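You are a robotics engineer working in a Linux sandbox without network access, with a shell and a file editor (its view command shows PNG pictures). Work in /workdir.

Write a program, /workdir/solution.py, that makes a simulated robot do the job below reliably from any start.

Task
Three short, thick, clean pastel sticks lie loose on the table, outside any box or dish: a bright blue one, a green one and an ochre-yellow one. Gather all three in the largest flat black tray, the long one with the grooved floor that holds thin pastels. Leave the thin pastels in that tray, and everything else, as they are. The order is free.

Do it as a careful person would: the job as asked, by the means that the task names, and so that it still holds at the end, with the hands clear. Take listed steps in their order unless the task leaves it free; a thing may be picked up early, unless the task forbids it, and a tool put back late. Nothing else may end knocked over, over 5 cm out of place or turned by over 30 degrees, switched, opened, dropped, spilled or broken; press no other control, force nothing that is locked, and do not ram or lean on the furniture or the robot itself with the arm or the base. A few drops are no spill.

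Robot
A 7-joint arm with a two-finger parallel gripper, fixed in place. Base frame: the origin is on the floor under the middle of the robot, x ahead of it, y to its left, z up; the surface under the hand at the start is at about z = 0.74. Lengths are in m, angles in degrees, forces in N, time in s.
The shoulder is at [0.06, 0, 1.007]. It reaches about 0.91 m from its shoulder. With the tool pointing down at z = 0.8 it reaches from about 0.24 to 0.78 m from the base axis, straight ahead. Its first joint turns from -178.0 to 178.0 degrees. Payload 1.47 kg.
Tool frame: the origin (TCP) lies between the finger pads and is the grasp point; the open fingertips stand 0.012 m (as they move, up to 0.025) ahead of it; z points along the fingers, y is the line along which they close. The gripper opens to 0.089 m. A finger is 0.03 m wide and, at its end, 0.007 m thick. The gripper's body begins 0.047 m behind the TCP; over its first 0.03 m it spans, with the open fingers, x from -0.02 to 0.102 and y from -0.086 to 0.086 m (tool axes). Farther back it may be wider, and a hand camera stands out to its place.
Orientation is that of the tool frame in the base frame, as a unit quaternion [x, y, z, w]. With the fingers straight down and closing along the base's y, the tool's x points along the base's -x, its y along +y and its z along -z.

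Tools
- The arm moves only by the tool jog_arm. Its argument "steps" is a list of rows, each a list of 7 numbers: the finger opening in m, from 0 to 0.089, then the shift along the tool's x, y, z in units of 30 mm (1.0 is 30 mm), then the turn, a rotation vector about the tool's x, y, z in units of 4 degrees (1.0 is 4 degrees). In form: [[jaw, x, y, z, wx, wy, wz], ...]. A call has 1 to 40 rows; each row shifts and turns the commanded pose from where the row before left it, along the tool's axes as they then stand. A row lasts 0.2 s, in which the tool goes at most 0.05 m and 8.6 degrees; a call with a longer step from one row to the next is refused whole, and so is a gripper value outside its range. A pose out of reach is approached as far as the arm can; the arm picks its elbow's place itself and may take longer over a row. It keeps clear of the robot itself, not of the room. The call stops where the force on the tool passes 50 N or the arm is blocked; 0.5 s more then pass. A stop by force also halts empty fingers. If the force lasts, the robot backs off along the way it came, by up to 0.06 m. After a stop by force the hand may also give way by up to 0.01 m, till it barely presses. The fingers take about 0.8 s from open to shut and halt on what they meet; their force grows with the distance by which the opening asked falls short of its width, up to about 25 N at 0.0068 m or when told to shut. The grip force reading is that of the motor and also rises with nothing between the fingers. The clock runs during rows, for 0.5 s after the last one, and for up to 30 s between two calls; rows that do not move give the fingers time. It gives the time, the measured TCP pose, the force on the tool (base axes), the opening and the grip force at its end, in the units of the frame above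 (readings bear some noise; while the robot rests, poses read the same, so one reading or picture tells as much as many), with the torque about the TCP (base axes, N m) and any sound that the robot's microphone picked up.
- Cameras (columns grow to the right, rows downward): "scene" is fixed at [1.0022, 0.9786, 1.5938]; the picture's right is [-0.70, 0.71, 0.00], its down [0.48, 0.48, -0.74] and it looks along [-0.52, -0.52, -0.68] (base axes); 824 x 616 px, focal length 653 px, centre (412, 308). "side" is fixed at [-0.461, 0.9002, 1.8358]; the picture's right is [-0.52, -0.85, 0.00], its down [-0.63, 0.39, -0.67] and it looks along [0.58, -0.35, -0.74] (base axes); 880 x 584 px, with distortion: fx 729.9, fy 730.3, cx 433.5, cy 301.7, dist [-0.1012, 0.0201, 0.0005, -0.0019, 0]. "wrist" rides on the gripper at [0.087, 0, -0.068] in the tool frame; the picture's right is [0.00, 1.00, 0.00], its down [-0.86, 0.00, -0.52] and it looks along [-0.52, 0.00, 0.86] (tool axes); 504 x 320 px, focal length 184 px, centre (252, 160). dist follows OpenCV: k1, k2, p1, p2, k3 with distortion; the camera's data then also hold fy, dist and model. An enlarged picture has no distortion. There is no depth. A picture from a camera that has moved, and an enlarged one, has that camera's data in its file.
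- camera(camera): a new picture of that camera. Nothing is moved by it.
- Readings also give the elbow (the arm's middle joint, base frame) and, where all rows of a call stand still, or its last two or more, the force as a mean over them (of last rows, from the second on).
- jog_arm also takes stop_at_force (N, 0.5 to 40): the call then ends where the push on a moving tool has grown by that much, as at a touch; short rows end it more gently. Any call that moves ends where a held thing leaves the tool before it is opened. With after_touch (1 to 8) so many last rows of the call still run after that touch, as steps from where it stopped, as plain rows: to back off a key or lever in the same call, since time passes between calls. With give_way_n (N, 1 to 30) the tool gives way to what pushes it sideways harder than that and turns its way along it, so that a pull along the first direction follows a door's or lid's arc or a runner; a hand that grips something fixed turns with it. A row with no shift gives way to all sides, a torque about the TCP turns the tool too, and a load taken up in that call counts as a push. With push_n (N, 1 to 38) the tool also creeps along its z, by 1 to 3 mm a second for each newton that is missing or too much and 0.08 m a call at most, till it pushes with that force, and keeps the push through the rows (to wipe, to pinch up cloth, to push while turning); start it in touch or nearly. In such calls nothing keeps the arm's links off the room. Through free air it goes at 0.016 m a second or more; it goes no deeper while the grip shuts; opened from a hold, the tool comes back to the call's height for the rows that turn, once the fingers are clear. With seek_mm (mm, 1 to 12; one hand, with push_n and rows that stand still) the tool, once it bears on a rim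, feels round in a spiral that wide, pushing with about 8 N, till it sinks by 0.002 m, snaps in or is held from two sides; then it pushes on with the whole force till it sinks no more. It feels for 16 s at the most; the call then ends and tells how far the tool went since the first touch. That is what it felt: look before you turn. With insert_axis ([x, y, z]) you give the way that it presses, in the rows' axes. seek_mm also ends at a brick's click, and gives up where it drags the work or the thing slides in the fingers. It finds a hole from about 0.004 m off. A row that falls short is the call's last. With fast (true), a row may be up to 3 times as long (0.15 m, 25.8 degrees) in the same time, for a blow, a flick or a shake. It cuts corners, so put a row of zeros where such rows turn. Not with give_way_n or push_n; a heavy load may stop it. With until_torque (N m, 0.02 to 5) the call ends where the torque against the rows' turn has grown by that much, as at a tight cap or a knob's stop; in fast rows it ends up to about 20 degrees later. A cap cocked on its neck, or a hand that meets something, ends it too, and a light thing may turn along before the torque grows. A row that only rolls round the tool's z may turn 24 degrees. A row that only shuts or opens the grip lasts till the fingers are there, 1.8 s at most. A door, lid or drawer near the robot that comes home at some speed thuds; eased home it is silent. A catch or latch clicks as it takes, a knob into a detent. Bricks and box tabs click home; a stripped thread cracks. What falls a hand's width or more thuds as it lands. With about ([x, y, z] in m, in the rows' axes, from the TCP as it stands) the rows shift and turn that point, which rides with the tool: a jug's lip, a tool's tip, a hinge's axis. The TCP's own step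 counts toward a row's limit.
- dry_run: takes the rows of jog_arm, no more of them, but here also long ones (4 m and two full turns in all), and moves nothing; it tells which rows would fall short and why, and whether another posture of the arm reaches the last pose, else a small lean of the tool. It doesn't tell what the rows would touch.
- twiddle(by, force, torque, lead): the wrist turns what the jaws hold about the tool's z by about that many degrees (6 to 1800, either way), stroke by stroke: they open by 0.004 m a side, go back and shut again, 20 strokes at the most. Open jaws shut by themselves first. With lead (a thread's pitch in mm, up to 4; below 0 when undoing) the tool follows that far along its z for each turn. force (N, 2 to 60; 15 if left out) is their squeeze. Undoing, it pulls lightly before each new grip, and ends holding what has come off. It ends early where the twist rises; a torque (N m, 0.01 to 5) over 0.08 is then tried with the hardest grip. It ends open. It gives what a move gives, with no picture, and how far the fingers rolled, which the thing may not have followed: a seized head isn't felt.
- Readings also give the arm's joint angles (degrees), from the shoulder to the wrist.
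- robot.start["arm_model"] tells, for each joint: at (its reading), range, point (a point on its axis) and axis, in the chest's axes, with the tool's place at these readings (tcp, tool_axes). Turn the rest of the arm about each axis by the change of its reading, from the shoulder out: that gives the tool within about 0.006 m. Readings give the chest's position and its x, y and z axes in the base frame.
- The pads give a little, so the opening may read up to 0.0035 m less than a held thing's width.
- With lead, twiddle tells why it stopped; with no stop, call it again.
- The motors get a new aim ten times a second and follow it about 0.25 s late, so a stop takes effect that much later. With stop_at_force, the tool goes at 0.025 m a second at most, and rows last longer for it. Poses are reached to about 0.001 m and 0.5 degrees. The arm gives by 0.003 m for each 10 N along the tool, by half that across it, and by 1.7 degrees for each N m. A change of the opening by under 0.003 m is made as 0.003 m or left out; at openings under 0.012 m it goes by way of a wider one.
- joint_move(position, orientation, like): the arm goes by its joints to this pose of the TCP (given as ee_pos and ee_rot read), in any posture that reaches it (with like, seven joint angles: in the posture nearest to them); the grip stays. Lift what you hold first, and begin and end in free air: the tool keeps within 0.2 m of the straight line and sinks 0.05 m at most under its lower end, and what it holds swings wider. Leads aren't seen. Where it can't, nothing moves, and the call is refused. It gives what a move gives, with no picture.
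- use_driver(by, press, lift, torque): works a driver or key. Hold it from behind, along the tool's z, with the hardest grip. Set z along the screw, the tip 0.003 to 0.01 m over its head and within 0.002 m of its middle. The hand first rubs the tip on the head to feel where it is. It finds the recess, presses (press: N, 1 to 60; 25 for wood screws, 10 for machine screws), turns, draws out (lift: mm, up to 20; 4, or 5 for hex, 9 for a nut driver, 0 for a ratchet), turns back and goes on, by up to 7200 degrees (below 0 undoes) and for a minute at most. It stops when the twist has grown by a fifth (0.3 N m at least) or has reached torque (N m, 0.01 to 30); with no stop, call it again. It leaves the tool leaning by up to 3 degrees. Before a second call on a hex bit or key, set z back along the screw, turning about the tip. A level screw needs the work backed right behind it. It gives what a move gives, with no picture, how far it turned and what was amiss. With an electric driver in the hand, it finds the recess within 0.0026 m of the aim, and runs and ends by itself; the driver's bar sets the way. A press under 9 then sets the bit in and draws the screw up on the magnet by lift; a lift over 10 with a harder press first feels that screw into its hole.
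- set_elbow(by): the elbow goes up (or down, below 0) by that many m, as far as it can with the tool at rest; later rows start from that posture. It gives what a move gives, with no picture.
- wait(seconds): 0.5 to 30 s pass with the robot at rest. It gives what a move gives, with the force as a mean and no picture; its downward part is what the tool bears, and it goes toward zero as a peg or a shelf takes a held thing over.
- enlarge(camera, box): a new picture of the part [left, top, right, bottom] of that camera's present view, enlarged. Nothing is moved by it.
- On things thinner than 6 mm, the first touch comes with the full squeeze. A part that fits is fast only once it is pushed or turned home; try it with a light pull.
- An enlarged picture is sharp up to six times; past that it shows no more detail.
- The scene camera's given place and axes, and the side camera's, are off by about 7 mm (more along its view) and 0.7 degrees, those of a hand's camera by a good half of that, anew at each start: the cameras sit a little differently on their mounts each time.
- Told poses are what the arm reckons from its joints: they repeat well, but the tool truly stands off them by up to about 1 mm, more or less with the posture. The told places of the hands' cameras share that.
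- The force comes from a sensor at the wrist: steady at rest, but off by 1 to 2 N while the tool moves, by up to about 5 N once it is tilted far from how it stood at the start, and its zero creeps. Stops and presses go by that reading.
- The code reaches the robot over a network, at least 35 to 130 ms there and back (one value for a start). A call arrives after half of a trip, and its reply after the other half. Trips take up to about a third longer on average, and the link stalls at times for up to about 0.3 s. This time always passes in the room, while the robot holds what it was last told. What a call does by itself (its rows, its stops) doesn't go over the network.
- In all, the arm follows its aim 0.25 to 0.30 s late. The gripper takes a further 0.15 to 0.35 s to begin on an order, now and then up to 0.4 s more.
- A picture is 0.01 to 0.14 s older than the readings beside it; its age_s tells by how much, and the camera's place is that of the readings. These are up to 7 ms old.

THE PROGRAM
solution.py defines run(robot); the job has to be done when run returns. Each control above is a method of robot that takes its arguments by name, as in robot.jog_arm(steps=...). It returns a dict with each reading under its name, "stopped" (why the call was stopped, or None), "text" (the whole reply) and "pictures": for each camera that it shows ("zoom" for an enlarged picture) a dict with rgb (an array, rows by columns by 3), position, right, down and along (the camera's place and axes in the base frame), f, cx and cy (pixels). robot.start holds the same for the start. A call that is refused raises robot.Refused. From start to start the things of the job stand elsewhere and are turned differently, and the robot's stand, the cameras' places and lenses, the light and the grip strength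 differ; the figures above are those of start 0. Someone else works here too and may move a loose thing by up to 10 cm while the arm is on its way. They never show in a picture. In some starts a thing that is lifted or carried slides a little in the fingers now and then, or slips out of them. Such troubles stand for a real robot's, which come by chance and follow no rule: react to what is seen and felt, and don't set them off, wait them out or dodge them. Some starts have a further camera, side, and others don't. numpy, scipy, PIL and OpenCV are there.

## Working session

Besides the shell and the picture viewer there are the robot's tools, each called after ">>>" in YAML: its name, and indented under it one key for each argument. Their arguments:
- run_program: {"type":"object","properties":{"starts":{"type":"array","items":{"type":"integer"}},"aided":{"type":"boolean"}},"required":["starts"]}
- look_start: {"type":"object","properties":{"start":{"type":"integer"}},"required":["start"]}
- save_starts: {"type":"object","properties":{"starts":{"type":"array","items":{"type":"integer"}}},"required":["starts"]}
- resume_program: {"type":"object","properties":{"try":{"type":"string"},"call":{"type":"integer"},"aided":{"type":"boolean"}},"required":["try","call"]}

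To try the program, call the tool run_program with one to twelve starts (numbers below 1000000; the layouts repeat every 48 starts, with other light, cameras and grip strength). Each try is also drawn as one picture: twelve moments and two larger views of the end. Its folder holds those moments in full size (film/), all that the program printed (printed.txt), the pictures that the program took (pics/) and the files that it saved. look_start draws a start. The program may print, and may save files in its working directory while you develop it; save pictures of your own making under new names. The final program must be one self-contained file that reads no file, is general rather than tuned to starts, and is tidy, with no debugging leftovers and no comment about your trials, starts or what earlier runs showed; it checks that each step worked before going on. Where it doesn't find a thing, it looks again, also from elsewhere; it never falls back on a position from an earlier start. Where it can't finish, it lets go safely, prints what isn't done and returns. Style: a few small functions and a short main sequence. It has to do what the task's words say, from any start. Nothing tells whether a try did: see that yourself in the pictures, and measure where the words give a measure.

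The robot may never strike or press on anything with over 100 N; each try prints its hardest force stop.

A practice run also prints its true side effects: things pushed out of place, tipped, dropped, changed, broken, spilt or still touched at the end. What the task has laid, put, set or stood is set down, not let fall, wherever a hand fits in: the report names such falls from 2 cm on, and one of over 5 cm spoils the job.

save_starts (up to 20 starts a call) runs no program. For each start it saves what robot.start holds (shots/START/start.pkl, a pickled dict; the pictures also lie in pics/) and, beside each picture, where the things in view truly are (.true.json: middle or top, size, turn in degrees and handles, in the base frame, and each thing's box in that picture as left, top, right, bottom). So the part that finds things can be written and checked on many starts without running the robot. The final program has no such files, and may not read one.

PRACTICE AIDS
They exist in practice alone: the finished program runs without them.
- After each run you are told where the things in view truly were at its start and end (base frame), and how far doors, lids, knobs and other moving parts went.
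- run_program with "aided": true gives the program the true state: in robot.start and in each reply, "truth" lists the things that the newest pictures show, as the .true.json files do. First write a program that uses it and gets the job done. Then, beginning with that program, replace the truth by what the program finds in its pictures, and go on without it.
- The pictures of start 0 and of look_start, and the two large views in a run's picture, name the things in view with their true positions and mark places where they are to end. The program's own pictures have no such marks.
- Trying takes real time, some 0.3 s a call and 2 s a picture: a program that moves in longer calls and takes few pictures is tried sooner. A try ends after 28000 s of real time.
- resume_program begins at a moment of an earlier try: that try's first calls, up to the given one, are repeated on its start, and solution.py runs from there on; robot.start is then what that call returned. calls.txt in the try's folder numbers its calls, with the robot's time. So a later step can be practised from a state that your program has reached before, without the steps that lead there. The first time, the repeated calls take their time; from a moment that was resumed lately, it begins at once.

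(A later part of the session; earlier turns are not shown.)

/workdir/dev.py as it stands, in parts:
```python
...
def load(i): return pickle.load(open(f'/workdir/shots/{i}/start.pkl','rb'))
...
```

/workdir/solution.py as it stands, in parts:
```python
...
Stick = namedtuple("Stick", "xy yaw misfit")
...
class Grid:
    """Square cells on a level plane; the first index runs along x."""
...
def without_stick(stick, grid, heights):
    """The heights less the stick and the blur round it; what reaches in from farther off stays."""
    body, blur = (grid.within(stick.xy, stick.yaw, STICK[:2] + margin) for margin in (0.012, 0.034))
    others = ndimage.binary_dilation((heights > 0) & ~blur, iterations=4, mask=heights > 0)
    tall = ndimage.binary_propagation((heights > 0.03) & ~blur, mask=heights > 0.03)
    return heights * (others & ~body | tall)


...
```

>>> run_program:
  starts: [14,20,25,28,35,64,113,1030]

```text
start 14: the program ran to its end; ended at 214 s after 110 calls; force stops 0; side effects: none; picture: runs/008_start14/film.png
truly, at the start (base frame, m): soft half stick middle [0.123, 0.74, 0.747], turned 90.0 degrees; slotted pastel tray top [0.746, 0.431, 0.752], turned -91.0 degrees; soft half stick middle [0.048, 0.717, 0.747], turned 42.0 degrees; soft half stick middle [0.035, 0.854, 0.747], turned 150.0 degrees; electric pencil sharpener middle [0.335, 0.365, 0.801], turned -90.0 degrees; shavings tray middle [0.322, 0.365, 0.765], turned -90.0 degrees; electric pencil sharpener cord middle [0.55, 0.196, 0.748]; hard pastel middle [0.564, 0.376, 0.751], turned -1.0 degrees; hard pastel middle [0.565, 0.387, 0.751], turned -1.0 degrees; hard pastel middle [0.603, 0.364, 0.751], turned -1.0 degrees; hard pastel middle [0.604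, 0.468, 0.756], turned 178.0 degrees; hard pastel middle [0.637, 0.436, 0.758], turned -88.0 degrees; hard pastel middle [0.586, 0.489, 0.751], turned -1.0 degrees; hard pastel middle [0.607, 0.479, 0.757], turned 177.0 degrees; bristle brush middle [0.25, 0.56, 0.746], turned -87.0 degrees; hard pastel middle [0.587, 0.5, 0.751], turned -1.0 degrees
truly, at the end (base frame, m): soft half stick middle [0.559, 0.419, 0.759], turned 89.0 degrees; slotted pastel tray top [0.746, 0.431, 0.752], turned -91.0 degrees; soft half stick middle [0.6, 0.415, 0.759], turned 89.0 degrees; soft half stick middle [0.641, 0.364, 0.759], turned 118.0 degrees; hard pastel middle [0.565, 0.387, 0.751], turned -1.0 degrees; hard pastel middle [0.564, 0.376, 0.751], turned -1.0 degrees; hard pastel middle [0.603, 0.364, 0.751], turned -1.0 degrees; hard pastel middle [0.637, 0.436, 0.758], turned -88.0 degrees; hard pastel middle [0.604, 0.468, 0.756], turned 178.0 degrees; hard pastel middle [0.607, 0.479, 0.757], turned 177.0 degrees; hard pastel middle [0.586, 0.489, 0.751], turned -1.0 degrees; hard pastel middle [0.587, 0.5, 0.751], turned -1.0 degrees; hard pastel middle [0.587, 0.512, 0.751], turned -1.0 degrees; hard pastel middle [0.694, 0.386, 0.751], turned -1.0 degrees; hard pastel middle [0.706, 0.363, 0.751], turned -1.0 degrees; hard pastel middle [0.709, 0.409, 0.751], turned -1.0 degrees
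All three sticks are in the tray.

start 20: the program ran to its end; ended at 210 s after 110 calls; force stops 0; side effects: none; picture: runs/008_start20/film.png
truly, at the start (base frame, m): soft half stick middle [0.661, -0.502, 0.747], turned 170.0 degrees; slotted pastel tray top [0.381, -0.746, 0.752], turned 179.0 degrees; soft half stick middle [0.834, -0.134, 0.747], turned 42.0 degrees; soft half stick middle [0.524, -0.071, 0.747], turned 0.0 degrees; electric pencil sharpener middle [0.315, -0.335, 0.801], turned 180.0 degrees; electric pencil sharpener cord middle [0.146, -0.55, 0.748]; shavings tray middle [0.315, -0.322, 0.765], turned 180.0 degrees; hard pastel middle [0.326, -0.564, 0.751], turned -91.0 degrees; hard pastel middle [0.337, -0.565, 0.751], turned -91.0 degrees; hard pastel middle [0.314, -0.603, 0.751], turned -91.0 degrees; hard pastel middle [0.386, -0.637, 0.758], turned -178.0 degrees; hard pastel middle [0.418, -0.604, 0.756], turned 88.0 degrees; hard pastel middle [0.429, -0.607, 0.757], turned 87.0 degrees; hard pastel middle [0.439, -0.586, 0.751], turned -91.0 degrees; hard pastel middle [0.336, -0.694, 0.751], turned -91.0 degrees; hard pastel middle [0.313, -0.706, 0.751], turned -91.0 degrees
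truly, at the end (base frame, m): soft half stick middle [0.373, -0.552, 0.759], turned 180.0 degrees; slotted pastel tray top [0.381, -0.746, 0.752], turned 179.0 degrees; soft half stick middle [0.366, -0.592, 0.759], turned -2.0 degrees; soft half stick middle [0.298, -0.654, 0.759], turned -90.0 degrees; hard pastel middle [0.337, -0.565, 0.751], turned -91.0 degrees; hard pastel middle [0.326, -0.564, 0.751], turned -91.0 degrees; hard pastel middle [0.314, -0.603, 0.751], turned -91.0 degrees; hard pastel middle [0.418, -0.604, 0.756], turned 88.0 degrees; hard pastel middle [0.386, -0.637, 0.758], turned -178.0 degrees; hard pastel middle [0.429, -0.607, 0.757], turned 87.0 degrees; hard pastel middle [0.439, -0.586, 0.751], turned -91.0 degrees; hard pastel middle [0.45, -0.587, 0.751], turned -91.0 degrees; hard pastel middle [0.461, -0.588, 0.751], turned -91.0 degrees; hard pastel middle [0.336, -0.694, 0.751], turned -91.0 degrees; hard pastel middle [0.358, -0.71, 0.751], turned -91.0 degrees; hard pastel middle [0.313, -0.706, 0.751], turned -91.0 degrees
All three sticks are in the tray.

start 25: the program ran to its end; ended at 199 s after 111 calls; force stops 0; side effects: none; picture: runs/008_start25/film.png
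truly, at the start (base frame, m): soft half stick middle [0.568, 0.64, 0.747], turned -121.0 degrees; slotted pastel tray top [0.796, 0.381, 0.752], turned -91.0 degrees; soft half stick middle [0.184, 0.775, 0.747], turned 59.0 degrees; soft half stick middle [0.131, 0.596, 0.747], turned 35.0 degrees; electric pencil sharpener middle [0.385, 0.315, 0.801], turned -90.0 degrees; shavings tray middle [0.372, 0.315, 0.765], turned -90.0 degrees; bristle brush middle [0.3, 0.51, 0.746], turned -87.0 degrees; sanding paddle middle [0.242, 0.54, 0.743], turned -87.0 degrees; water bowl middle [0.425, 0.555, 0.771], turned -90.0 degrees; hard pastel middle [0.614, 0.326, 0.751], turned -1.0 degrees; hard pastel middle [0.615, 0.337, 0.751], turned -1.0 degrees; hard pastel middle [0.636, 0.439, 0.751], turned -1.0 degrees; hard pastel middle [0.653, 0.314, 0.751], turned -1.0 degrees; hard pastel middle [0.637, 0.45, 0.751], turned -1.0 degrees; hard pastel middle [0.654, 0.418, 0.756], turned 178.0 degrees; hard pastel middle [0.637, 0.462, 0.751], turned -1.0 degrees
truly, at the end (base frame, m): soft half stick middle [0.606, 0.368, 0.759], turned -91.0 degrees; slotted pastel tray top [0.796, 0.381, 0.752], turned -91.0 degrees; soft half stick middle [0.646, 0.365, 0.759], turned 89.0 degrees; soft half stick middle [0.69, 0.313, 0.759], turned -62.0 degrees; hard pastel middle [0.615, 0.337, 0.751], turned -1.0 degrees; hard pastel middle [0.614, 0.326, 0.751], turned -1.0 degrees; hard pastel middle [0.653, 0.314, 0.751], turned -1.0 degrees; hard pastel middle [0.654, 0.418, 0.756], turned 178.0 degrees; hard pastel middle [0.687, 0.386, 0.758], turned -88.0 degrees; hard pastel middle [0.657, 0.429, 0.757], turned 177.0 degrees; hard pastel middle [0.636, 0.439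, 0.751], turned -1.0 degrees; hard pastel middle [0.637, 0.45, 0.751], turned -1.0 degrees; hard pastel middle [0.637, 0.462, 0.751], turned -1.0 degrees; hard pastel middle [0.744, 0.336, 0.751], turned -1.0 degrees; hard pastel middle [0.759, 0.359, 0.751], turned -1.0 degrees; hard pastel middle [0.756, 0.313, 0.751], turned -1.0 degrees
All three sticks are in the tray.

start 28: the program ran to its end; ended at 216 s after 110 calls; force stops 0; side effects: none; picture: runs/008_start28/film.png
truly, at the start (base frame, m): soft half stick middle [0.501, 0.633, 0.747], turned -127.0 degrees; slotted pastel tray top [0.746, 0.381, 0.752], turned -91.0 degrees; soft half stick middle [0.057, 0.858, 0.747], turned 6.0 degrees; soft half stick middle [0.029, 0.643, 0.747], turned -143.0 degrees; sanding paddle middle [0.192, 0.54, 0.743], turned -87.0 degrees; bristle brush middle [0.25, 0.51, 0.746], turned -87.0 degrees; electric pencil sharpener middle [0.335, 0.315, 0.801], turned -90.0 degrees; shavings tray middle [0.322, 0.315, 0.765], turned -90.0 degrees; water bowl middle [0.375, 0.555, 0.771], turned -90.0 degrees; eraser middle [0.35, 0.685, 0.746], turned -20.0 degrees
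truly, at the end (base frame, m): soft half stick middle [0.559, 0.368, 0.759], turned -91.0 degrees; slotted pastel tray top [0.746, 0.381, 0.752], turned -91.0 degrees; soft half stick middle [0.608, 0.363, 0.759], turned -91.0 degrees; soft half stick middle [0.656, 0.298, 0.759], turned 180.0 degrees; hard pastel middle [0.565, 0.337, 0.751], turned -1.0 degrees; hard pastel middle [0.564, 0.326, 0.751], turned -1.0 degrees; hard pastel middle [0.603, 0.314, 0.751], turned -1.0 degrees; hard pastel middle [0.637, 0.386, 0.758], turned -88.0 degrees; hard pastel middle [0.604, 0.418, 0.756], turned 178.0 degrees; hard pastel middle [0.607, 0.429, 0.757], turned 177.0 degrees; hard pastel middle [0.586, 0.439, 0.751], turned -1.0 degrees; hard pastel middle [0.587, 0.45, 0.751], turned -1.0 degrees; hard pastel middle [0.587, 0.462, 0.751], turned -1.0 degrees; hard pastel middle [0.694, 0.336, 0.751], turned -1.0 degrees; hard pastel middle [0.71, 0.359, 0.751], turned -1.0 degrees; hard pastel middle [0.706, 0.313, 0.751], turned -1.0 degrees
All three sticks are in the tray.

start 35: the program ran to its end; ended at 252 s after 139 calls; force stops 0; side effects: none; picture: runs/008_start35/film.png
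truly, at the start (base frame, m): soft half stick middle [0.511, 0.685, 0.747], turned 153.0 degrees; slotted pastel tray top [0.746, 0.381, 0.752], turned -91.0 degrees; soft half stick middle [0.021, 0.656, 0.747], turned 131.0 degrees; soft half stick middle [0.04, 0.59, 0.747], turned -6.0 degrees; sanding paddle middle [0.192, 0.54, 0.743], turned -87.0 degrees; bristle brush middle [0.25, 0.51, 0.746], turned -87.0 degrees; electric pencil sharpener middle [0.335, 0.315, 0.801], turned -90.0 degrees; shavings tray middle [0.322, 0.315, 0.765], turned -90.0 degrees; water bowl middle [0.375, 0.555, 0.771], turned -90.0 degrees
truly, at the end (base frame, m): soft half stick middle [0.511, 0.685, 0.747], turned 153.0 degrees; slotted pastel tray top [0.746, 0.381, 0.752], turned -91.0 degrees; soft half stick middle [0.556, 0.37, 0.759], turned 90.0 degrees; soft half stick middle [0.596, 0.365, 0.759], turned -91.0 degrees; hard pastel middle [0.565, 0.337, 0.751], turned -1.0 degrees; hard pastel middle [0.564, 0.326, 0.751], turned -1.0 degrees; hard pastel middle [0.603, 0.314, 0.751], turned -1.0 degrees; hard pastel middle [0.604, 0.418, 0.756], turned 178.0 degrees; hard pastel middle [0.637, 0.386, 0.758], turned -88.0 degrees; hard pastel middle [0.607, 0.429, 0.757], turned 177.0 degrees; hard pastel middle [0.586, 0.439, 0.751], turned -1.0 degrees; hard pastel middle [0.587, 0.45, 0.751], turned -1.0 degrees; hard pastel middle [0.588, 0.462, 0.751], turned -1.0 degrees; hard pastel middle [0.695, 0.336, 0.751], turned -1.0 degrees; hard pastel middle [0.71, 0.359, 0.751], turned -1.0 degrees; hard pastel middle [0.706, 0.313, 0.751], turned -1.0 degrees
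The blue stick: there is no room or reach for a grip.
The blue stick: there is no room or reach for a grip.
The blue stick: there is no room or reach for a grip.
The blue stick: there is no room or reach for a grip.
Not in the tray: blue

start 64: the program ran to its end; ended at 208 s after 110 calls; force stops 0; side effects: none; picture: runs/008_start64/film.png
truly, at the start (base frame, m): soft half stick middle [0.129, 0.558, 0.747], turned 163.0 degrees; slotted pastel tray top [0.796, 0.381, 0.752], turned -91.0 degrees; soft half stick middle [0.183, 0.499, 0.747], turned 112.0 degrees; soft half stick middle [0.078, 0.607, 0.747], turned -32.0 degrees; electric pencil sharpener middle [0.385, 0.315, 0.801], turned -90.0 degrees; bristle brush middle [0.3, 0.51, 0.746], turned -87.0 degrees; sanding paddle middle [0.242, 0.54, 0.743], turned -87.0 degrees; shavings tray middle [0.372, 0.315, 0.765], turned -90.0 degrees; water bowl middle [0.425, 0.555, 0.771], turned -90.0 degrees; eraser middle [0.4, 0.685, 0.746], turned -20.0 degrees; pencil pot middle [0.482, 0.695, 0.788], turned -90.0 degrees
truly, at the end (base frame, m): soft half stick middle [0.607, 0.367, 0.759], turned 89.0 degrees; slotted pastel tray top [0.796, 0.381, 0.752], turned -91.0 degrees; soft half stick middle [0.648, 0.368, 0.759], turned 90.0 degrees; soft half stick middle [0.704, 0.298, 0.759], turned 179.0 degrees; hard pastel middle [0.615, 0.337, 0.751], turned -1.0 degrees; hard pastel middle [0.614, 0.326, 0.751], turned -1.0 degrees; hard pastel middle [0.653, 0.314, 0.751], turned -1.0 degrees; hard pastel middle [0.654, 0.418, 0.756], turned 178.0 degrees; hard pastel middle [0.687, 0.386, 0.758], turned -88.0 degrees; hard pastel middle [0.657, 0.429,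 0.757], turned 177.0 degrees; hard pastel middle [0.636, 0.439, 0.751], turned -1.0 degrees; hard pastel middle [0.637, 0.45, 0.751], turned -1.0 degrees; hard pastel middle [0.637, 0.462, 0.751], turned -1.0 degrees; hard pastel middle [0.744, 0.336, 0.751], turned -1.0 degrees; hard pastel middle [0.759, 0.358, 0.751], turned -1.0 degrees; hard pastel middle [0.756, 0.313, 0.751], turned -1.0 degrees
All three sticks are in the tray.

start 113: the program ran to its end; ended at 203 s after 110 calls; force stops 0; side effects: none; picture: runs/008_start113/film.png
truly, at the start (base frame, m): soft half stick middle [0.147, 0.703, 0.747], turned -114.0 degrees; slotted pastel tray top [0.746, 0.381, 0.752], turned -90.0 degrees; soft half stick middle [0.059, 0.546, 0.747], turned -1.0 degrees; soft half stick middle [0.148, 0.649, 0.747], turned 134.0 degrees; sanding paddle middle [0.192, 0.54, 0.743], turned -87.0 degrees; bristle brush middle [0.25, 0.51, 0.746], turned -87.0 degrees
truly, at the end (base frame, m): soft half stick middle [0.556, 0.37, 0.759], turned -90.0 degrees; slotted pastel tray top [0.746, 0.381, 0.752], turned -90.0 degrees; soft half stick middle [0.597, 0.368, 0.759], turned 90.0 degrees; soft half stick middle [0.656, 0.297, 0.759], turned 0.0 degrees; hard pastel middle [0.565, 0.337, 0.751], turned 0.0 degrees; hard pastel middle [0.564, 0.326, 0.751], turned 0.0 degrees; hard pastel middle [0.603, 0.314, 0.751], turned 0.0 degrees; hard pastel middle [0.637, 0.386, 0.758], turned -88.0 degrees; hard pastel middle [0.604, 0.418, 0.756], turned 178.0 degrees; hard pastel middle [0.607, 0.429, 0.757], turned 177.0 degrees; hard pastel middle [0.586, 0.439, 0.751], turned -1.0 degrees; hard pastel middle [0.587, 0.45,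 0.751], turned 0.0 degrees; hard pastel middle [0.587, 0.462, 0.751], turned 0.0 degrees; hard pastel middle [0.694, 0.336, 0.751], turned 0.0 degrees; hard pastel middle [0.706, 0.313, 0.751], turned 0.0 degrees; hard pastel middle [0.709, 0.359, 0.751], turned 0.0 degrees
All three sticks are in the tray.

start 1030: the program ran to its end; ended at 208 s after 111 calls; force stops 0; side effects: none; picture: runs/008_start1030/film.png
truly, at the start (base frame, m): soft half stick middle [0.093, 0.572, 0.747], turned -177.0 degrees; slotted pastel tray top [0.746, 0.381, 0.752], turned -91.0 degrees; soft half stick middle [0.127, 0.76, 0.747], turned -164.0 degrees; soft half stick middle [0.138, 0.647, 0.747], turned -125.0 degrees; sharpener feeler middle [0.335, 0.315, 0.821], slid to -0.0 (shut 0.0, open 0.004); electric pencil sharpener middle [0.335, 0.315, 0.801], turned -90.0 degrees; shavings tray middle [0.322, 0.315, 0.765], turned -90.0 degrees; hard pastel middle [0.564, 0.326, 0.751], turned -1.0 degrees; hard pastel middle [0.565, 0.337, 0.751], turned -1.0 degrees; hard pastel middle [0.603, 0.314, 0.751], turned -1.0 degrees; electric pencil sharpener cord middle [0.55, 0.146, 0.748]; hard pastel middle [0.604, 0.418, 0.756], turned 178.0 degrees; hard pastel middle [0.637, 0.386, 0.758], turned -88.0 degrees; hard pastel middle [0.586, 0.439, 0.751], turned -1.0 degrees; hard pastel middle [0.607, 0.429, 0.757], turned 177.0 degrees; hard pastel middle [0.587, 0.45, 0.751], turned -1.0 degrees
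truly, at the end (base frame, m): soft half stick middle [0.554, 0.372, 0.759], turned -90.0 degrees; slotted pastel tray top [0.746, 0.381, 0.752], turned -91.0 degrees; soft half stick middle [0.595, 0.368, 0.759], turned -90.0 degrees; soft half stick middle [0.655, 0.298, 0.759], turned -180.0 degrees; hard pastel middle [0.565, 0.337, 0.751], turned -1.0 degrees; hard pastel middle [0.564, 0.326, 0.751], turned -1.0 degrees; hard pastel middle [0.603, 0.314, 0.751], turned -1.0 degrees; hard pastel middle [0.637, 0.386, 0.758], turned -88.0 degrees; hard pastel middle [0.604, 0.418, 0.756], turned 178.0 degrees; hard pastel middle [0.607, 0.429, 0.757], turned 177.0 degrees; hard pastel middle [0.586, 0.439, 0.751], turned -1.0 degrees; hard pastel middle [0.587, 0.45, 0.751], turned -1.0 degrees; hard pastel middle [0.587, 0.462, 0.751], turned -1.0 degrees; hard pastel middle [0.694, 0.336, 0.751], turned -1.0 degrees; hard pastel middle [0.709, 0.359, 0.751], turned -1.0 degrees; hard pastel middle [0.706, 0.313, 0.751], turned -1.0 degrees
truly, parts that move: sharpener feeler slides from 0 (shut) to 4 (open) mm: -0 at the start, -0 to -0 on the way, -0 at the end
All three sticks are in the tray.
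```

```bash
cd /workdir && for r in runs/008_*; do echo $r; grep -E "^  (grip|release|down|short)" $r/log.txt | cut -c1-150; tail -3 $r/log.txt | tr '\n' ' '; echo; done | sed 's/  */ /g' | grep -v "^ release.*gap 0.006" ; cat > t21.py <<'E'
import pickle,numpy as np,cv2,sys
import solution as S
row=[]
for r in sys.argv[1:]:
    for name,obj,rgb,corner,H in [d for d in pickle.load(open(r+'/debug.pkl','rb')) if d[0]!='tray'][:1]:
        st=S.Stick(*obj); g=S.Grid(st.xy,0.34,0.002); H2=S.without_stick(st,g,H)
        c=slice(170-120,170+70)
        h=H2[c,c]; col=cv2.applyColorMap((np.clip(h/0.12,0,1)*255).astype('u1'),cv2.COLORMAP_TURBO)
        im=np.where(h[...,None]>0,0.7*col+0.3*rgb[c,c,::-1],rgb[c,c,::-1]).astype('u1')
        row.append(cv2.resize(im,None,fx=2.6,fy=2.6,interpolation=cv2.INTER_NEAREST))
cv2.imwrite('view/a.png',np.hstack(row))
E
python3 t21.py runs/008_start{25,28,35}
```

```text
runs/008_start1030
 grip [ 0.094 0.572 0.769 3.815 0. 15. ] 0.036 cost 0.8 gap 0.0340
 down 0.0022 0.0141 [-0.1, 0.4, 1.1]
 grip [ 0.128 0.761 0.77 27.133 0. 30. ] 0.038 cost 2.0 gap 0.0236
 down 0.0006 0.0141 [-0.5, 0.3, 0.6]
 grip [ 0.138 0.648 0.769 57.356 0. 15. ] 0.036 cost 0.3 gap 0.0160
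 down 0.0044 0.0141 [-0.5, 0.4, 0.8]
 in tray blue [array([-3., 0.])] [0.38] in tray green [array([-1., -1.])] [0.57] in tray ochre [array([ 0., -1.])] [0.18] 
runs/008_start113
 grip [ 0.147 0.704 0.769 66.632 0. 15. ] 0.036 cost 0.2 gap 0.0200
 down 0.0004 0.014 [0.9, 0.4, 1.5]
 grip [ 0.061 0.545 0.769 0.267 0. 15. ] 0.036 cost 0.9 gap 0.0940
 down 0.0008 0.014 [0.7, 0.5, 2.0]
 grip [ 0.147 0.649 0.769 134.967 0. 15. ] 0.036 cost 0.5 gap 0.0380
 down 0.0003 0.014 [-0.9, 0.8, 0.5]
 in tray blue [array([-1., -1.])] [0.35] in tray green [array([-1., -1.])] [0.55] in tray ochre [array([ 1., -0.])] [0.23] 
runs/008_start14
 grip [ 0.125 0.742 0.769 90.353 0. 15. ] 0.036 cost 0.1 gap 0.0264
 down 0.0005 0.014 [-0.6, 0.0, 0.7]
 grip [ 0.05 0.718 0.769 42.611 0. 15. ] 0.036 cost 0.5 gap 0.0860
 down 0.0004 0.014 [-0.3, -0.2, 0.4]
 grip [ 0.032 0.847 0.769 420.832 0. 50. ] 0.052 cost 4.1 gap 0.0723
 short [ 0.56 0.396 0.936 38.379 0. 20. ] [ 0.561 0.4 0.938 38.707 0.186 20.327] [33.9, 21.1, 5.2, 101.4, -2.7, 37.3, 1.7]
 release [ 0.642 0.364 0.784 29. 0. 35. ] cost 43.3 gap 0.0028
 down 0.0003 0.0382 [0.3, 0.1, 0.5]
 in tray blue [array([ 1., -1.])] [0.52] in tray green [array([-0., -0.])] [0.79] in tray ochre [array([-1., -2.])] [0.9] 
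runs/008_start20
 grip [ 0.657 -0.507 0.774 349.138 8. 40. ] 0.026 cost 10.0 gap 0.0056
 down -0.0007 0.0144 [-0.2, 0.3, 0.3]
 grip [ 0.833 -0.138 0.771 43.583 0. 40. ] 0.036 cost 1.8 gap 0.0188
 down -0.0002 0.0141 [0.4, 0.5, 0.0]
 grip [ 0.526 -0.072 0.769 1.012 0. 15. ] 0.036 cost 0.1 gap 0.0752
 down 0.0005 0.0141 [0.3, 0.0, -0.2]
 in tray blue [array([-0., 1.])] [0.32] in tray green [array([-1., 0.])] [0.42] in tray ochre [array([1., 1.])] [0.18] 
runs/008_start25
 grip [ 0.57 0.637 0.774 59.805 8. 35. ] 0.036 cost 3.2 gap 0.0128
 down -0.0003 0.0141 [-0.3, 0.2, 1.5]
 grip [ 0.181 0.768 0.771 60.156 0. 20. ] 0.026 cost 2.5 gap 0.0120
 down 0.0060 0.0141 [-0.2, 0.2, 1.1]
 grip [ 0.13 0.596 0.768 126.243 0. 15. ] 0.052 cost 2.4 gap 0.0180
 release [ 0.692 0.314 0.78 29. 0. 14.804] cost 45.7 gap 0.0020
 down 0.0005 0.038 [-0.3, 0.0, 1.0]
 in tray blue [array([-2., -1.])] [0.49] in tray green [array([-1., -2.])] [0.56] in tray ochre [array([ 1., -3.])] [0.68] 
runs/008_start28
 grip [ 0.505 0.631 0.774 53.555 8. 25. ] 0.026 cost 5.3 gap 0.0100
 down 0.0011 0.0148 [-0.2, 0.0, 0.5]
 grip [ 0.058 0.853 0.769 97.274 0. 40. ] 0.052 cost 3.3 gap 0.0792
 down 0.0012 0.038 [-0.6, 0.2, 0.8]
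 grip [ 0.03 0.642 0.769 38.934 0. 15. ] 0.036 cost 0.5 gap 0.1167
 down 0.0006 0.0141 [0.1, -0.2, 0.9]
 in tray blue [array([-1., 0.])] [0.37] in tray green [array([ 1., -1.])] [0.41] in tray ochre [array([1., 0.])] [0.19] 
runs/008_start35
 grip [ 0.02 0.658 0.769 131.23 0. 15. ] 0.036 cost 0.4 gap 0.0284
 down 0.0038 0.014 [0.7, -0.3, 0.5]
 grip [ 0.038 0.59 0.769 176.415 0. 15. ] 0.036 cost 0.8 gap 0.1063
 down 0.0048 0.014 [0.3, 0.4, 0.1]
 tray Tray(xy=array([0.744, 0.38 ]), yaw=-1, score=0.1480742245912552) in tray green [array([-2., -0.])] [0.25] in tray ochre [array([-1., -1.])] [0.83] 
runs/008_start64
 grip [ 0.129 0.557 0.769 162.975 0. 15. ] 0.036 cost 0.8 gap 0.0156
 down 0.0005 0.0141 [-0.1, -0.5, 0.3]
 grip [ 0.181 0.506 0.769 112.304 0. 15. ] 0.036 cost 1.4 gap 0.0120
 down 0.0005 0.0141 [-0.1, -0.1, 0.2]
 grip [ 0.078 0.606 0.769 149.24 0. 15. ] 0.036 cost 0.6 gap 0.1276
 down 0.0003 0.0141 [0.1, -0.4, 0.3]
 in tray blue [array([-0., -1.])] [0.48] in tray green [array([1., 0.])] [0.76] in tray ochre [array([ 1., -0.])] [0.17] 
```

View /workdir/view/a.png

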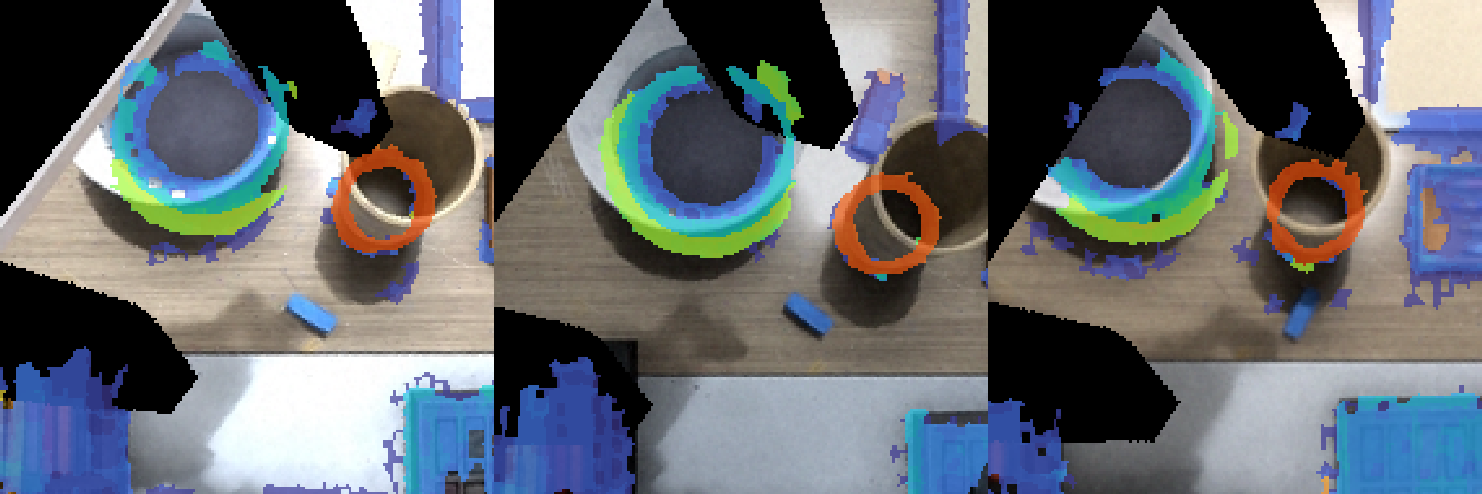

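```bash
cd /workdir && wc -l solution.py && cat solution.py | sed -n 1,380p
```

```text
722 solution.py
"""Gather the three loose pastel sticks in the long grooved tray.

The fixed cameras tell roughly where things are. The wrist camera then measures
them, and the heights around them, from several places. Every grip and every
release is chosen by testing a model of the hand against those heights.

A pose is [x, y, z, heading, lean, tilt], in m and degrees: the hand's camera
side faces the heading, the fingers tilt forward that way and lean sideways.
"""
import contextlib
import itertools
from collections import namedtuple

import cv2
import numpy as np
from scipy import ndimage
from scipy.optimize import least_squares
from scipy.spatial.transform import Rotation

TABLE = 0.74
STICK = np.array([0.038, 0.014, 0.014])
COLOURS = {"blue": (198, 230, 0.24), "green": (110, 158, 0.17), "ochre": (29, 63, 0.23)}  # hues, least contrast
HUE_MARGIN = 8
TRAY_SIZE = np.array([0.45, 0.238])
TRAY_TOP, TRAY_RIM, GROOVE_PITCH = TABLE + 0.012, 0.017, 0.0114

SHOULDER = np.array([0.06, 0.0, 1.007])
ARM_LENGTH, HAND_LENGTH, WRIST_OFFSET = 0.644, 0.247, 0.076
LENS = np.array([0.087, 0.0, -0.068])
LENS_AXES = np.array([[0, 1, 0], [-0.856, 0, -0.518], [-0.518, 0, 0.856]])
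LENS_DOWN = 31.2  # the tilt at which the wrist camera looks straight down
FINGERS_DOWN = Rotation.from_euler("x", 180, degrees=True)
OPEN = 0.089
TRAVEL_Z, LENS_Z = TABLE + 0.185, TABLE + 0.29
ROUNDS = 4

Stick = namedtuple("Stick", "xy yaw misfit")
Tray = namedtuple("Tray", "xy yaw score")
Held = namedtuple("Held", "centre size tilt")  # in the tool frame; along and across the hand; when it lay flat


class Setback(Exception):
    """A step did not work out."""


# ---------------------------------------------------------------- geometry

def wrap(angle, period=360):
    return (angle + period / 2) % period - period / 2


def unit(angle):
    return np.stack([np.cos(np.radians(angle)), np.sin(np.radians(angle))], -1)


def azimuth(point):
    return np.degrees(np.arctan2(point[..., 1] - SHOULDER[1], point[..., 0] - SHOULDER[0]))


def radius(point):
    return np.linalg.norm(point[..., :2] - SHOULDER[:2], axis=-1)


def polar(distance, angle):
    return SHOULDER[:2] + np.asarray(distance)[..., None] * unit(angle)


def rotation(pose):
    return Rotation.from_euler("ZXY", pose[..., 3:] * [1, 1, -1], degrees=True) * FINGERS_DOWN


def at_height(pose, z):
    moved = pose.copy()
    moved[..., 2] = z
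    return moved


def wrist_centre(poses):
    """Where the wrist joint is when it lies as near to the shoulder as it can."""
    axis = rotation(poses).apply([0, 0, 1])
    back = poses[:, :3] - HAND_LENGTH * axis
    aside = SHOULDER - back
    aside -= (aside * axis).sum(1, keepdims=True) * axis
    return back + WRIST_OFFSET * aside / np.linalg.norm(aside, axis=1, keepdims=True)


def in_reach(poses):
    """Whether the hand can come straight down to each pose."""
    stretch = [np.linalg.norm(wrist_centre(p) - SHOULDER, axis=1) for p in (poses, at_height(poses, TRAVEL_Z))]
    return (np.max(stretch, 0) < ARM_LENGTH) & (np.abs(wrap(poses[:, 3] - azimuth(poses))) < 115)


def fingertip(opening):
    return np.interp(opening, [0.02, 0.055, OPEN], [0.0245, 0.0215, 0.012])


def hand_boxes(opening):
    """Pads, fingers, knuckles, body, flange and camera as x, y, z ranges in the tool frame."""
    y, z = opening / 2, fingertip(opening)
    finger = [(-0.016, 0.016, y, y + 0.007, z - 0.042, z), (-0.008, 0.008, y, y + 0.014, z - 0.045, z - 0.008),
              (-0.008, 0.008, y, y + 0.019, z - 0.056, z - 0.04), (-0.008, 0.008, y, y + 0.04, z - 0.09, z - 0.056)]
    other = [(x0, x1, -y1, -y0, z0, z1) for x0, x1, y0, y1, z0, z1 in finger]
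    body = [(-0.027, 0.027, -0.052, 0.052, -0.1, -0.05), (-0.037, 0.037, -0.052, 0.052, -0.16, -0.1),
            (-0.04, 0.04, -0.04, 0.04, -0.27, -0.16), (0.07, 0.105, -0.014, 0.014, -0.1, -0.065)]
    return np.reshape(finger + other + body, (-1, 3, 2))


def box_points(box, spacing):
    """Points all over the faces of a box."""
    lines = [np.linspace(low, high, int((high - low) / spacing) + 2) for low, high in box]
    points = np.stack(np.meshgrid(*lines), -1).reshape(-1, 3)
    return points[((points == box[:, 0]) | (points == box[:, 1])).any(1)]


def hand_points(opening):
    return np.vstack([box_points(box, 0.005 if box[2, 1] > 0 else 0.012) for box in hand_boxes(opening)])


class Grid:
    """Square cells on a level plane; the first index runs along x."""

    def __init__(self, middle, half, cell):
        self.corner, self.cell, self.size = middle[:2] - half, cell, int(2 * half / cell) + 1
        self.xy = self.corner + cell * np.moveaxis(np.indices((self.size, self.size)), 0, -1)

    def index(self, points):
        cells = np.rint((points[..., :2] - self.corner) / self.cell).astype(int).clip(0, self.size - 1)
        return cells[..., 0], cells[..., 1]

    def within(self, middle, yaw, size):
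        """The cells inside a turned rectangle."""
        return (np.abs((self.xy - middle) @ unit(np.array([yaw, yaw + 90])).T) < np.asarray(size) / 2).all(-1)


# ---------------------------------------------------------------- pictures

class View:
    """A picture with its camera. `mount` corrects the camera's given place and axes."""

    def __init__(self, picture, mount=np.zeros(6), opening=None):
        axes = np.array([picture["right"], picture["down"], picture["along"]])
        self.picture, self.rgb = picture, picture["rgb"]
        self.position = picture["position"] + mount[:3] @ axes
        self.axes = Rotation.from_rotvec(mount[3:]).as_matrix() @ axes
        self.matrix = np.array([[picture["f"], 0, picture["cx"] - 0.5],
                                [0, picture.get("fy", picture["f"]), picture["cy"] - 0.5], [0, 0, 1]])
        self.clear = np.ones(self.rgb.shape[:2], np.uint8)
        if opening is not None:
            self.hide_hand(opening, mount[:3])

    def hide_hand(self, opening, shift):
        for box in hand_boxes(opening)[:8]:
            seen = ((box_points(box, 0.02) - LENS) @ LENS_AXES.T - shift) @ self.matrix.T
            seen = seen[seen[:, 2] > 0.005]
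            cv2.fillConvexPoly(self.clear, cv2.convexHull((seen[:, :2] / seen[:, 2:]).astype(np.int32)), 0)
        self.clear[-15:] = 0
        self.clear = cv2.erode(self.clear, np.ones((11, 11), np.uint8))

    def rays(self, pixels):
        return np.c_[pixels, np.ones(len(pixels))] @ np.linalg.inv(self.matrix).T @ self.axes

    def homography(self, z):
        return self.matrix @ self.axes @ np.c_[np.eye(3)[:, :2], [0, 0, z] - self.position]

    def from_above(self, grid, z):
        """The picture laid on the grid at height z, and which cells it shows."""
        seen = (np.dstack([grid.xy, np.full(grid.xy.shape[:2], z)]) - self.position) @ self.axes.T
        x, y = np.moveaxis(seen[..., :2] / np.maximum(seen[..., 2:], 1e-3), -1, 0).clip(-2, 2)
        k1, k2, p1, p2, k3 = self.picture.get("dist", np.zeros(5))
        r = np.minimum(x * x + y * y, 1.5)
        gain = 1 + r * (k1 + r * (k2 + r * k3))
        bent = np.dstack([x * gain + 2 * p1 * x * y + p2 * (r + 2 * x * x),
                          y * gain + 2 * p2 * x * y + p1 * (r + 2 * y * y)])
        pixels = np.float32(bent * np.diag(self.matrix)[:2] + self.matrix[:2, 2])
        shown = (cv2.remap(self.clear, pixels, None, cv2.INTER_NEAREST) > 0) & (seen[..., 2] > 0.01)
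        return cv2.remap(self.rgb, pixels, None, cv2.INTER_LINEAR) * shown[..., None], shown


def smooth(image, sigma):
    return cv2.GaussianBlur(np.float32(image), (0, 0), sigma)


def coloured_cells(view, grid, colour, floor):
    """The cells where a stick's colour stands out, and how much; the cells in view; hue, saturation and value."""
    rgb, shown = view.from_above(grid, floor + 0.008)
    hsv = hue, saturation, value = cv2.split(cv2.cvtColor(smooth(rgb / 255, 0.8), cv2.COLOR_RGB2HSV))
    low, high, least = COLOURS[colour]
    strength = saturation * value / (value + 0.2) * ((hue > low - HUE_MARGIN) & (hue < high + HUE_MARGIN))
    window = np.ones((int(0.034 / grid.cell) | 1,) * 2, np.uint8)
    contrast = cv2.morphologyEx(strength, cv2.MORPH_TOPHAT, window)
    return contrast > np.maximum(cv2.dilate(contrast, window), least) / 2, contrast / least, shown, hsv


def sticks_in(view, grid, colour, floor=TABLE):
    """The patches that have a stick's colour and shape, the likeliest first."""
    coloured, contrast, shown, (hue, saturation, value) = coloured_cells(view, grid, colour, floor)
    low, high, _ = COLOURS[colour]
    disc = cv2.getStructuringElement(cv2.MORPH_ELLIPSE, (int(0.007 / grid.cell) | 1,) * 2)
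    labels, _ = ndimage.label(cv2.morphologyEx(np.uint8(coloured), cv2.MORPH_OPEN, disc))
    bare = (saturation < 0.47) & (((hue > 12) & (hue < 70) & (value > 0.18)) | ((saturation < 0.15) & (value > 0.5)))
    whole = ndimage.binary_erosion(shown, iterations=2)
    found, pad = [], int(0.02 / grid.cell)
    for label, box in enumerate(ndimage.find_objects(labels), 1):
        box = tuple(slice(max(0, side.start - pad), side.stop + pad) for side in box)
        patch = labels[box] == label
        points = grid.xy[box][patch]
        middle, area = points.mean(0), len(points) * grid.cell ** 2
        if area < 2e-4 or radius(middle) > 1 or not whole[box][patch].all():
            continue
        spread, axes = np.linalg.eigh(np.cov(points.T))
        size, sight = np.sqrt(12 * spread), view.position - [*middle, floor]
        flanks = STICK[2] * np.abs(sight[:2] @ axes) / sight[2]
        slack = np.array([0.003, 0.008]) + np.linalg.norm(sight) / view.matrix[0, 0]
        misfits = [*((STICK[1::-1] - size) / slack), *((size - STICK[1::-1] - flanks) / slack),
                   (1.03 - area / size.prod()) / 0.2, 1 / np.median(contrast[box][patch]) ** 2]
        if floor == TABLE:
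            gap = ndimage.distance_transform_edt(~patch) * grid.cell
            around = bare[box][(gap > 0.004) & (gap < 0.018) & shown[box]]
            misfits += [(1 - around.mean()) / 0.55, (0.9 - np.median(value[box][patch])) / 0.72,
                        abs(2 * np.median(hue[box][patch]) - low - high) / (high - low)]
        LOG.append((colour, middle, np.array(misfits), size * 1000, np.median(hue[box][patch])))  # DEBUG
        if max(misfits) < 1:
            found.append(Stick(middle, np.degrees(np.arctan2(axes[1, 1], axes[0, 1])), max(misfits)))
    return sorted(found, key=lambda stick: stick.misfit)


def tray_in(rgb, shown, grid, yaws):
    """The dark, tray-sized rectangle with the most grooves and thin pastels along it and the best edges."""
    length, width = np.rint(TRAY_SIZE / grid.cell).astype(int)
    pitch = GROOVE_PITCH / grid.cell
    inner = cv2.erode(np.uint8(shown), np.ones((7, 7), np.uint8))
    shade = np.log(rgb.min(2) + 12.0)
    fine = (shade - smooth(shade, pitch / 2)).clip(-0.25, 0.25)
    fine *= inner / np.sqrt(smooth(fine * fine, 1.3 * pitch) + 0.001)
    coarse = cv2.morphologyEx(smooth(shade, 1), cv2.MORPH_CLOSE, np.ones((int(pitch) | 1,) * 2, np.uint8))
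    layers = np.float32(np.dstack([fine, coarse, np.ptp(rgb, axis=2), inner]))
    phase = np.float32(2 * np.pi / pitch * np.arange(grid.size))

    def mean(image, size):
        return cv2.blur(np.float32(image), size, borderType=cv2.BORDER_CONSTANT)

    def best_at(yaw):
        turn = cv2.getRotationMatrix2D(((grid.size - 1) / 2,) * 2, -float(yaw), 1)
        fine, shade, chroma, inner = cv2.split(cv2.warpAffine(layers, turn, (grid.size,) * 2))
        grooves = sum(mean(fine * wave(phase), (int(3 * pitch),) * 2) ** 2 for wave in (np.cos, np.sin))
        thin = cv2.morphologyEx(chroma, cv2.MORPH_TOPHAT, np.ones((1, int(pitch) | 1), np.uint8))
        pastels = cv2.erode(thin, np.ones((int(3 * pitch), 1), np.uint8)) > 20
        score = mean(grooves + 2 * pastels - 0.2 * (shade > np.log(120)), (width, length))
        for axis, half, side in ((0, length // 2, (width, 1)), (1, width // 2, (1, length))):
            darkening = (np.roll(shade, 2, axis) - np.roll(shade, -2, axis)).clip(-1, 1)
            edge = mean(darkening * np.abs(darkening) * inner, side)
            score += 0.05 * (np.roll(edge, half, axis).clip(0) - np.roll(edge, -half, axis).clip(max=0))
        _, top, _, cell = cv2.minMaxLoc(score)
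        return Tray(grid.corner + grid.cell * (cv2.invertAffineTransform(turn) @ [*cell, 1])[::-1], yaw, top)

    return max(map(best_at, yaws), key=lambda tray: tray.score)


def tray_lookout(tray):
    """The middle of the tray's nearer part."""
    return min((tray.xy + side * 0.14 * unit(tray.yaw) for side in (-1, 1)), key=radius)


def tray_heights(tray, view, grid):
    """Zero for the tray's bare floor, a stick's height for what lies on it, a box's height all round it."""
    rgb, shown = view.from_above(grid, TRAY_TOP)
    inside = grid.within(tray.xy, tray.yaw, TRAY_SIZE)
    colour = smooth(rgb, 0.7) + 15
    tint = colour / np.median(colour[inside & shown], axis=0)
    bare = shown & (tint.max(2) < 1.2 * tint.min(2)) & (tint.min(2) < 3)
    DEBUG.append(("tray", tray, rgb, grid.corner, ~bare & inside))  # DEBUG
    return np.where(inside, ~bare * (TRAY_TOP - TABLE + STICK[2]), 0.05)


def camera_mount(views):
    """The small error in the wrist camera's mounting, from features that the views share."""
    sift = cv2.SIFT_create(contrastThreshold=0.02)
    features = [sift.detectAndCompute(cv2.cvtColor(view.rgb, cv2.COLOR_RGB2GRAY), view.clear) for view in views]
    pairs = []
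    for (i, (spots_i, looks_i)), (j, (spots_j, looks_j)) in itertools.combinations(enumerate(features), 2):
        if np.linalg.norm(views[i].position - views[j].position) > 0.03 and min(len(spots_i), len(spots_j)) > 1:
            same = [(spots_i[a.queryIdx].pt, spots_j[a.trainIdx].pt)
                    for a, b in cv2.BFMatcher().knnMatch(looks_i, looks_j, k=2) if a.distance < 0.7 * b.distance]
            pairs.append((i, j, np.reshape(same, (-1, 2, 2)) - 0.25))

    def misses(mount):
        fixed = [View(view.picture, mount) for view in views]
        errors = [mount / 0.004]
        for i, j, pixels in pairs:
            normal = np.cross(fixed[j].position - fixed[i].position, fixed[i].rays(pixels[:, 0]))
            off = (normal * fixed[j].rays(pixels[:, 1])).sum(1) / np.linalg.norm(normal, axis=1)
            errors.append(np.tanh(off * fixed[j].matrix[0, 0] / 1.5) * 1.5)
        return np.concatenate(errors)

    return least_squares(misses, np.zeros(6), x_scale=0.004).x


def surface_points(main, others):
    """The points of the main view whose height the other views agree on."""
    def detail(view):
        root = np.sqrt(np.float32(view.rgb))
        return root - smooth(root, 2.5)

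    def energy(image):
        return cv2.blur(cv2.transform(image * image, np.ones((1, 3))), (5, 5))

    own, details, above = detail(main), [detail(view) for view in others], main.position[2] - TABLE
    own_energy, size = energy(own) + 0.01, main.rgb.shape[1::-1]
    usable = [cv2.erode(view.clear, np.ones((5, 5), np.uint8), borderValue=0) for view in others]
    levels = main.position[2] - 1 / np.arange(1 / (above + 0.012), 1 / (above - 0.135), 0.04)
    least, best = np.ones(size[::-1], np.float32), np.zeros(size[::-1], np.int16)
    for level, z in enumerate(levels):
        costs = []
        for view, theirs, mask in zip(others, details, usable):
            warp = main.homography(z) @ np.linalg.inv(view.homography(z))
            theirs = cv2.warpPerspective(theirs, warp, size)
            cost = (energy(own - theirs) + 0.01) / (own_energy + energy(theirs))
            costs.append(np.where(cv2.warpPerspective(mask, warp, size, flags=cv2.INTER_NEAREST), cost, 0.5))
        cost = np.sort(np.dstack(costs))[..., :3] @ np.float32([0.42, 0.42, 0.16])
        best[cost < least] = level
        least = np.minimum(least, cost)
    best[(least > 0.28) | (main.clear == 0)] = -9
    cv2.filterSpeckles(best, -9, 30, 2)
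    rows, columns = np.nonzero(best >= 0)
    rays = main.rays(np.c_[columns, rows])
    return main.position + rays * ((levels[best[rows, columns]] - main.position[2]) / rays[:, 2])[:, None]


def heights_in(views, grid):
    """The height of whatever stands in each cell; zero for bare table."""
    points = np.vstack([surface_points(main, [view for view in views if view is not main]) for main in views[2:]])
    points[:, 2] -= TABLE
    level = np.abs(points[:, 2]) < 0.004
    if level.sum() > 500:
        points[:, 2] -= np.median(points[level, 2])
    heights = np.zeros((grid.size,) * 2, np.float32)
    np.maximum.at(heights, grid.index(points), points[:, 2])
    heights[[0, -1]] = heights[:, [0, -1]] = 0
    heights = cv2.morphologyEx(heights, cv2.MORPH_CLOSE, np.ones((3, 3), np.uint8))
    heights = np.minimum(heights, ndimage.rank_filter(heights, -9, 7))
    patches, _ = ndimage.label(heights > 0.0045, np.ones((3, 3)))
    speck = (np.bincount(patches.ravel())[patches] < 40) & (heights < 0.025)
    return np.where((patches > 0) & ~speck, heights, 0)


# ---------------------------------------------------------------- choosing poses

class Obstacles:
    """Tells how far points are, sideways, from anything about as high as they are."""
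    LAYER = 0.003

    def __init__(self, grid, heights):
        self.grid = grid
        self.gaps = np.array([cv2.distanceTransform(np.uint8(heights <= max(0, 0.93 * z - 0.001)), cv2.DIST_L2, 5)
                              for z in np.arange(0, 0.16, self.LAYER)]).clip(0, 100) * grid.cell

    def gap(self, points):
        layer = ((points[..., 2] - TABLE) / self.LAYER).astype(int).clip(0, len(self.gaps) - 1)
        return self.gaps[(layer, *self.grid.index(points))].min(-1)

    def around_hand(self, poses, opening):
        points, gaps = np.float32(hand_points(opening)), []
        for part in np.array_split(poses, len(poses) // 500 + 1):
            hand = points @ rotation(part).as_matrix().transpose(0, 2, 1) + part[:, None, :3]
            wrist = wrist_centre(part)[:, None]
            underside = wrist + (SHOULDER - wrist) * np.linspace(-0.05, 0.25, 12)[:, None] - [0, 0, 0.055]
            gaps.append(np.minimum(self.gap(hand), self.gap(underside) - 0.04))
        return np.concatenate(gaps)


def grip_poses(stick, base, skews, shifts, opening):
    """Poses with the fingertips just over the table on either side of the stick."""
    choices = np.array(list(itertools.product(skews, shifts, (0, 180), (0, -8, 8, -16, 16), range(0, 61, 5))))
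    skew, shift, flip, lean, tilt = choices.T
    poses = np.zeros((len(choices), 6))
    poses[:, 3:] = np.c_[stick.yaw + base + skew + flip, lean, tilt]
    turn = rotation(poses)
    pinch = turn.apply(np.c_[-0.016 * np.minimum(1, tilt / 30), 0 * tilt, np.full(len(tilt), 0.0245)])
    poses[:, :2] = stick.xy + shift[:, None] * unit(stick.yaw) - pinch[:, :2]
    tips = box_points(hand_boxes(opening)[0], 1)
```

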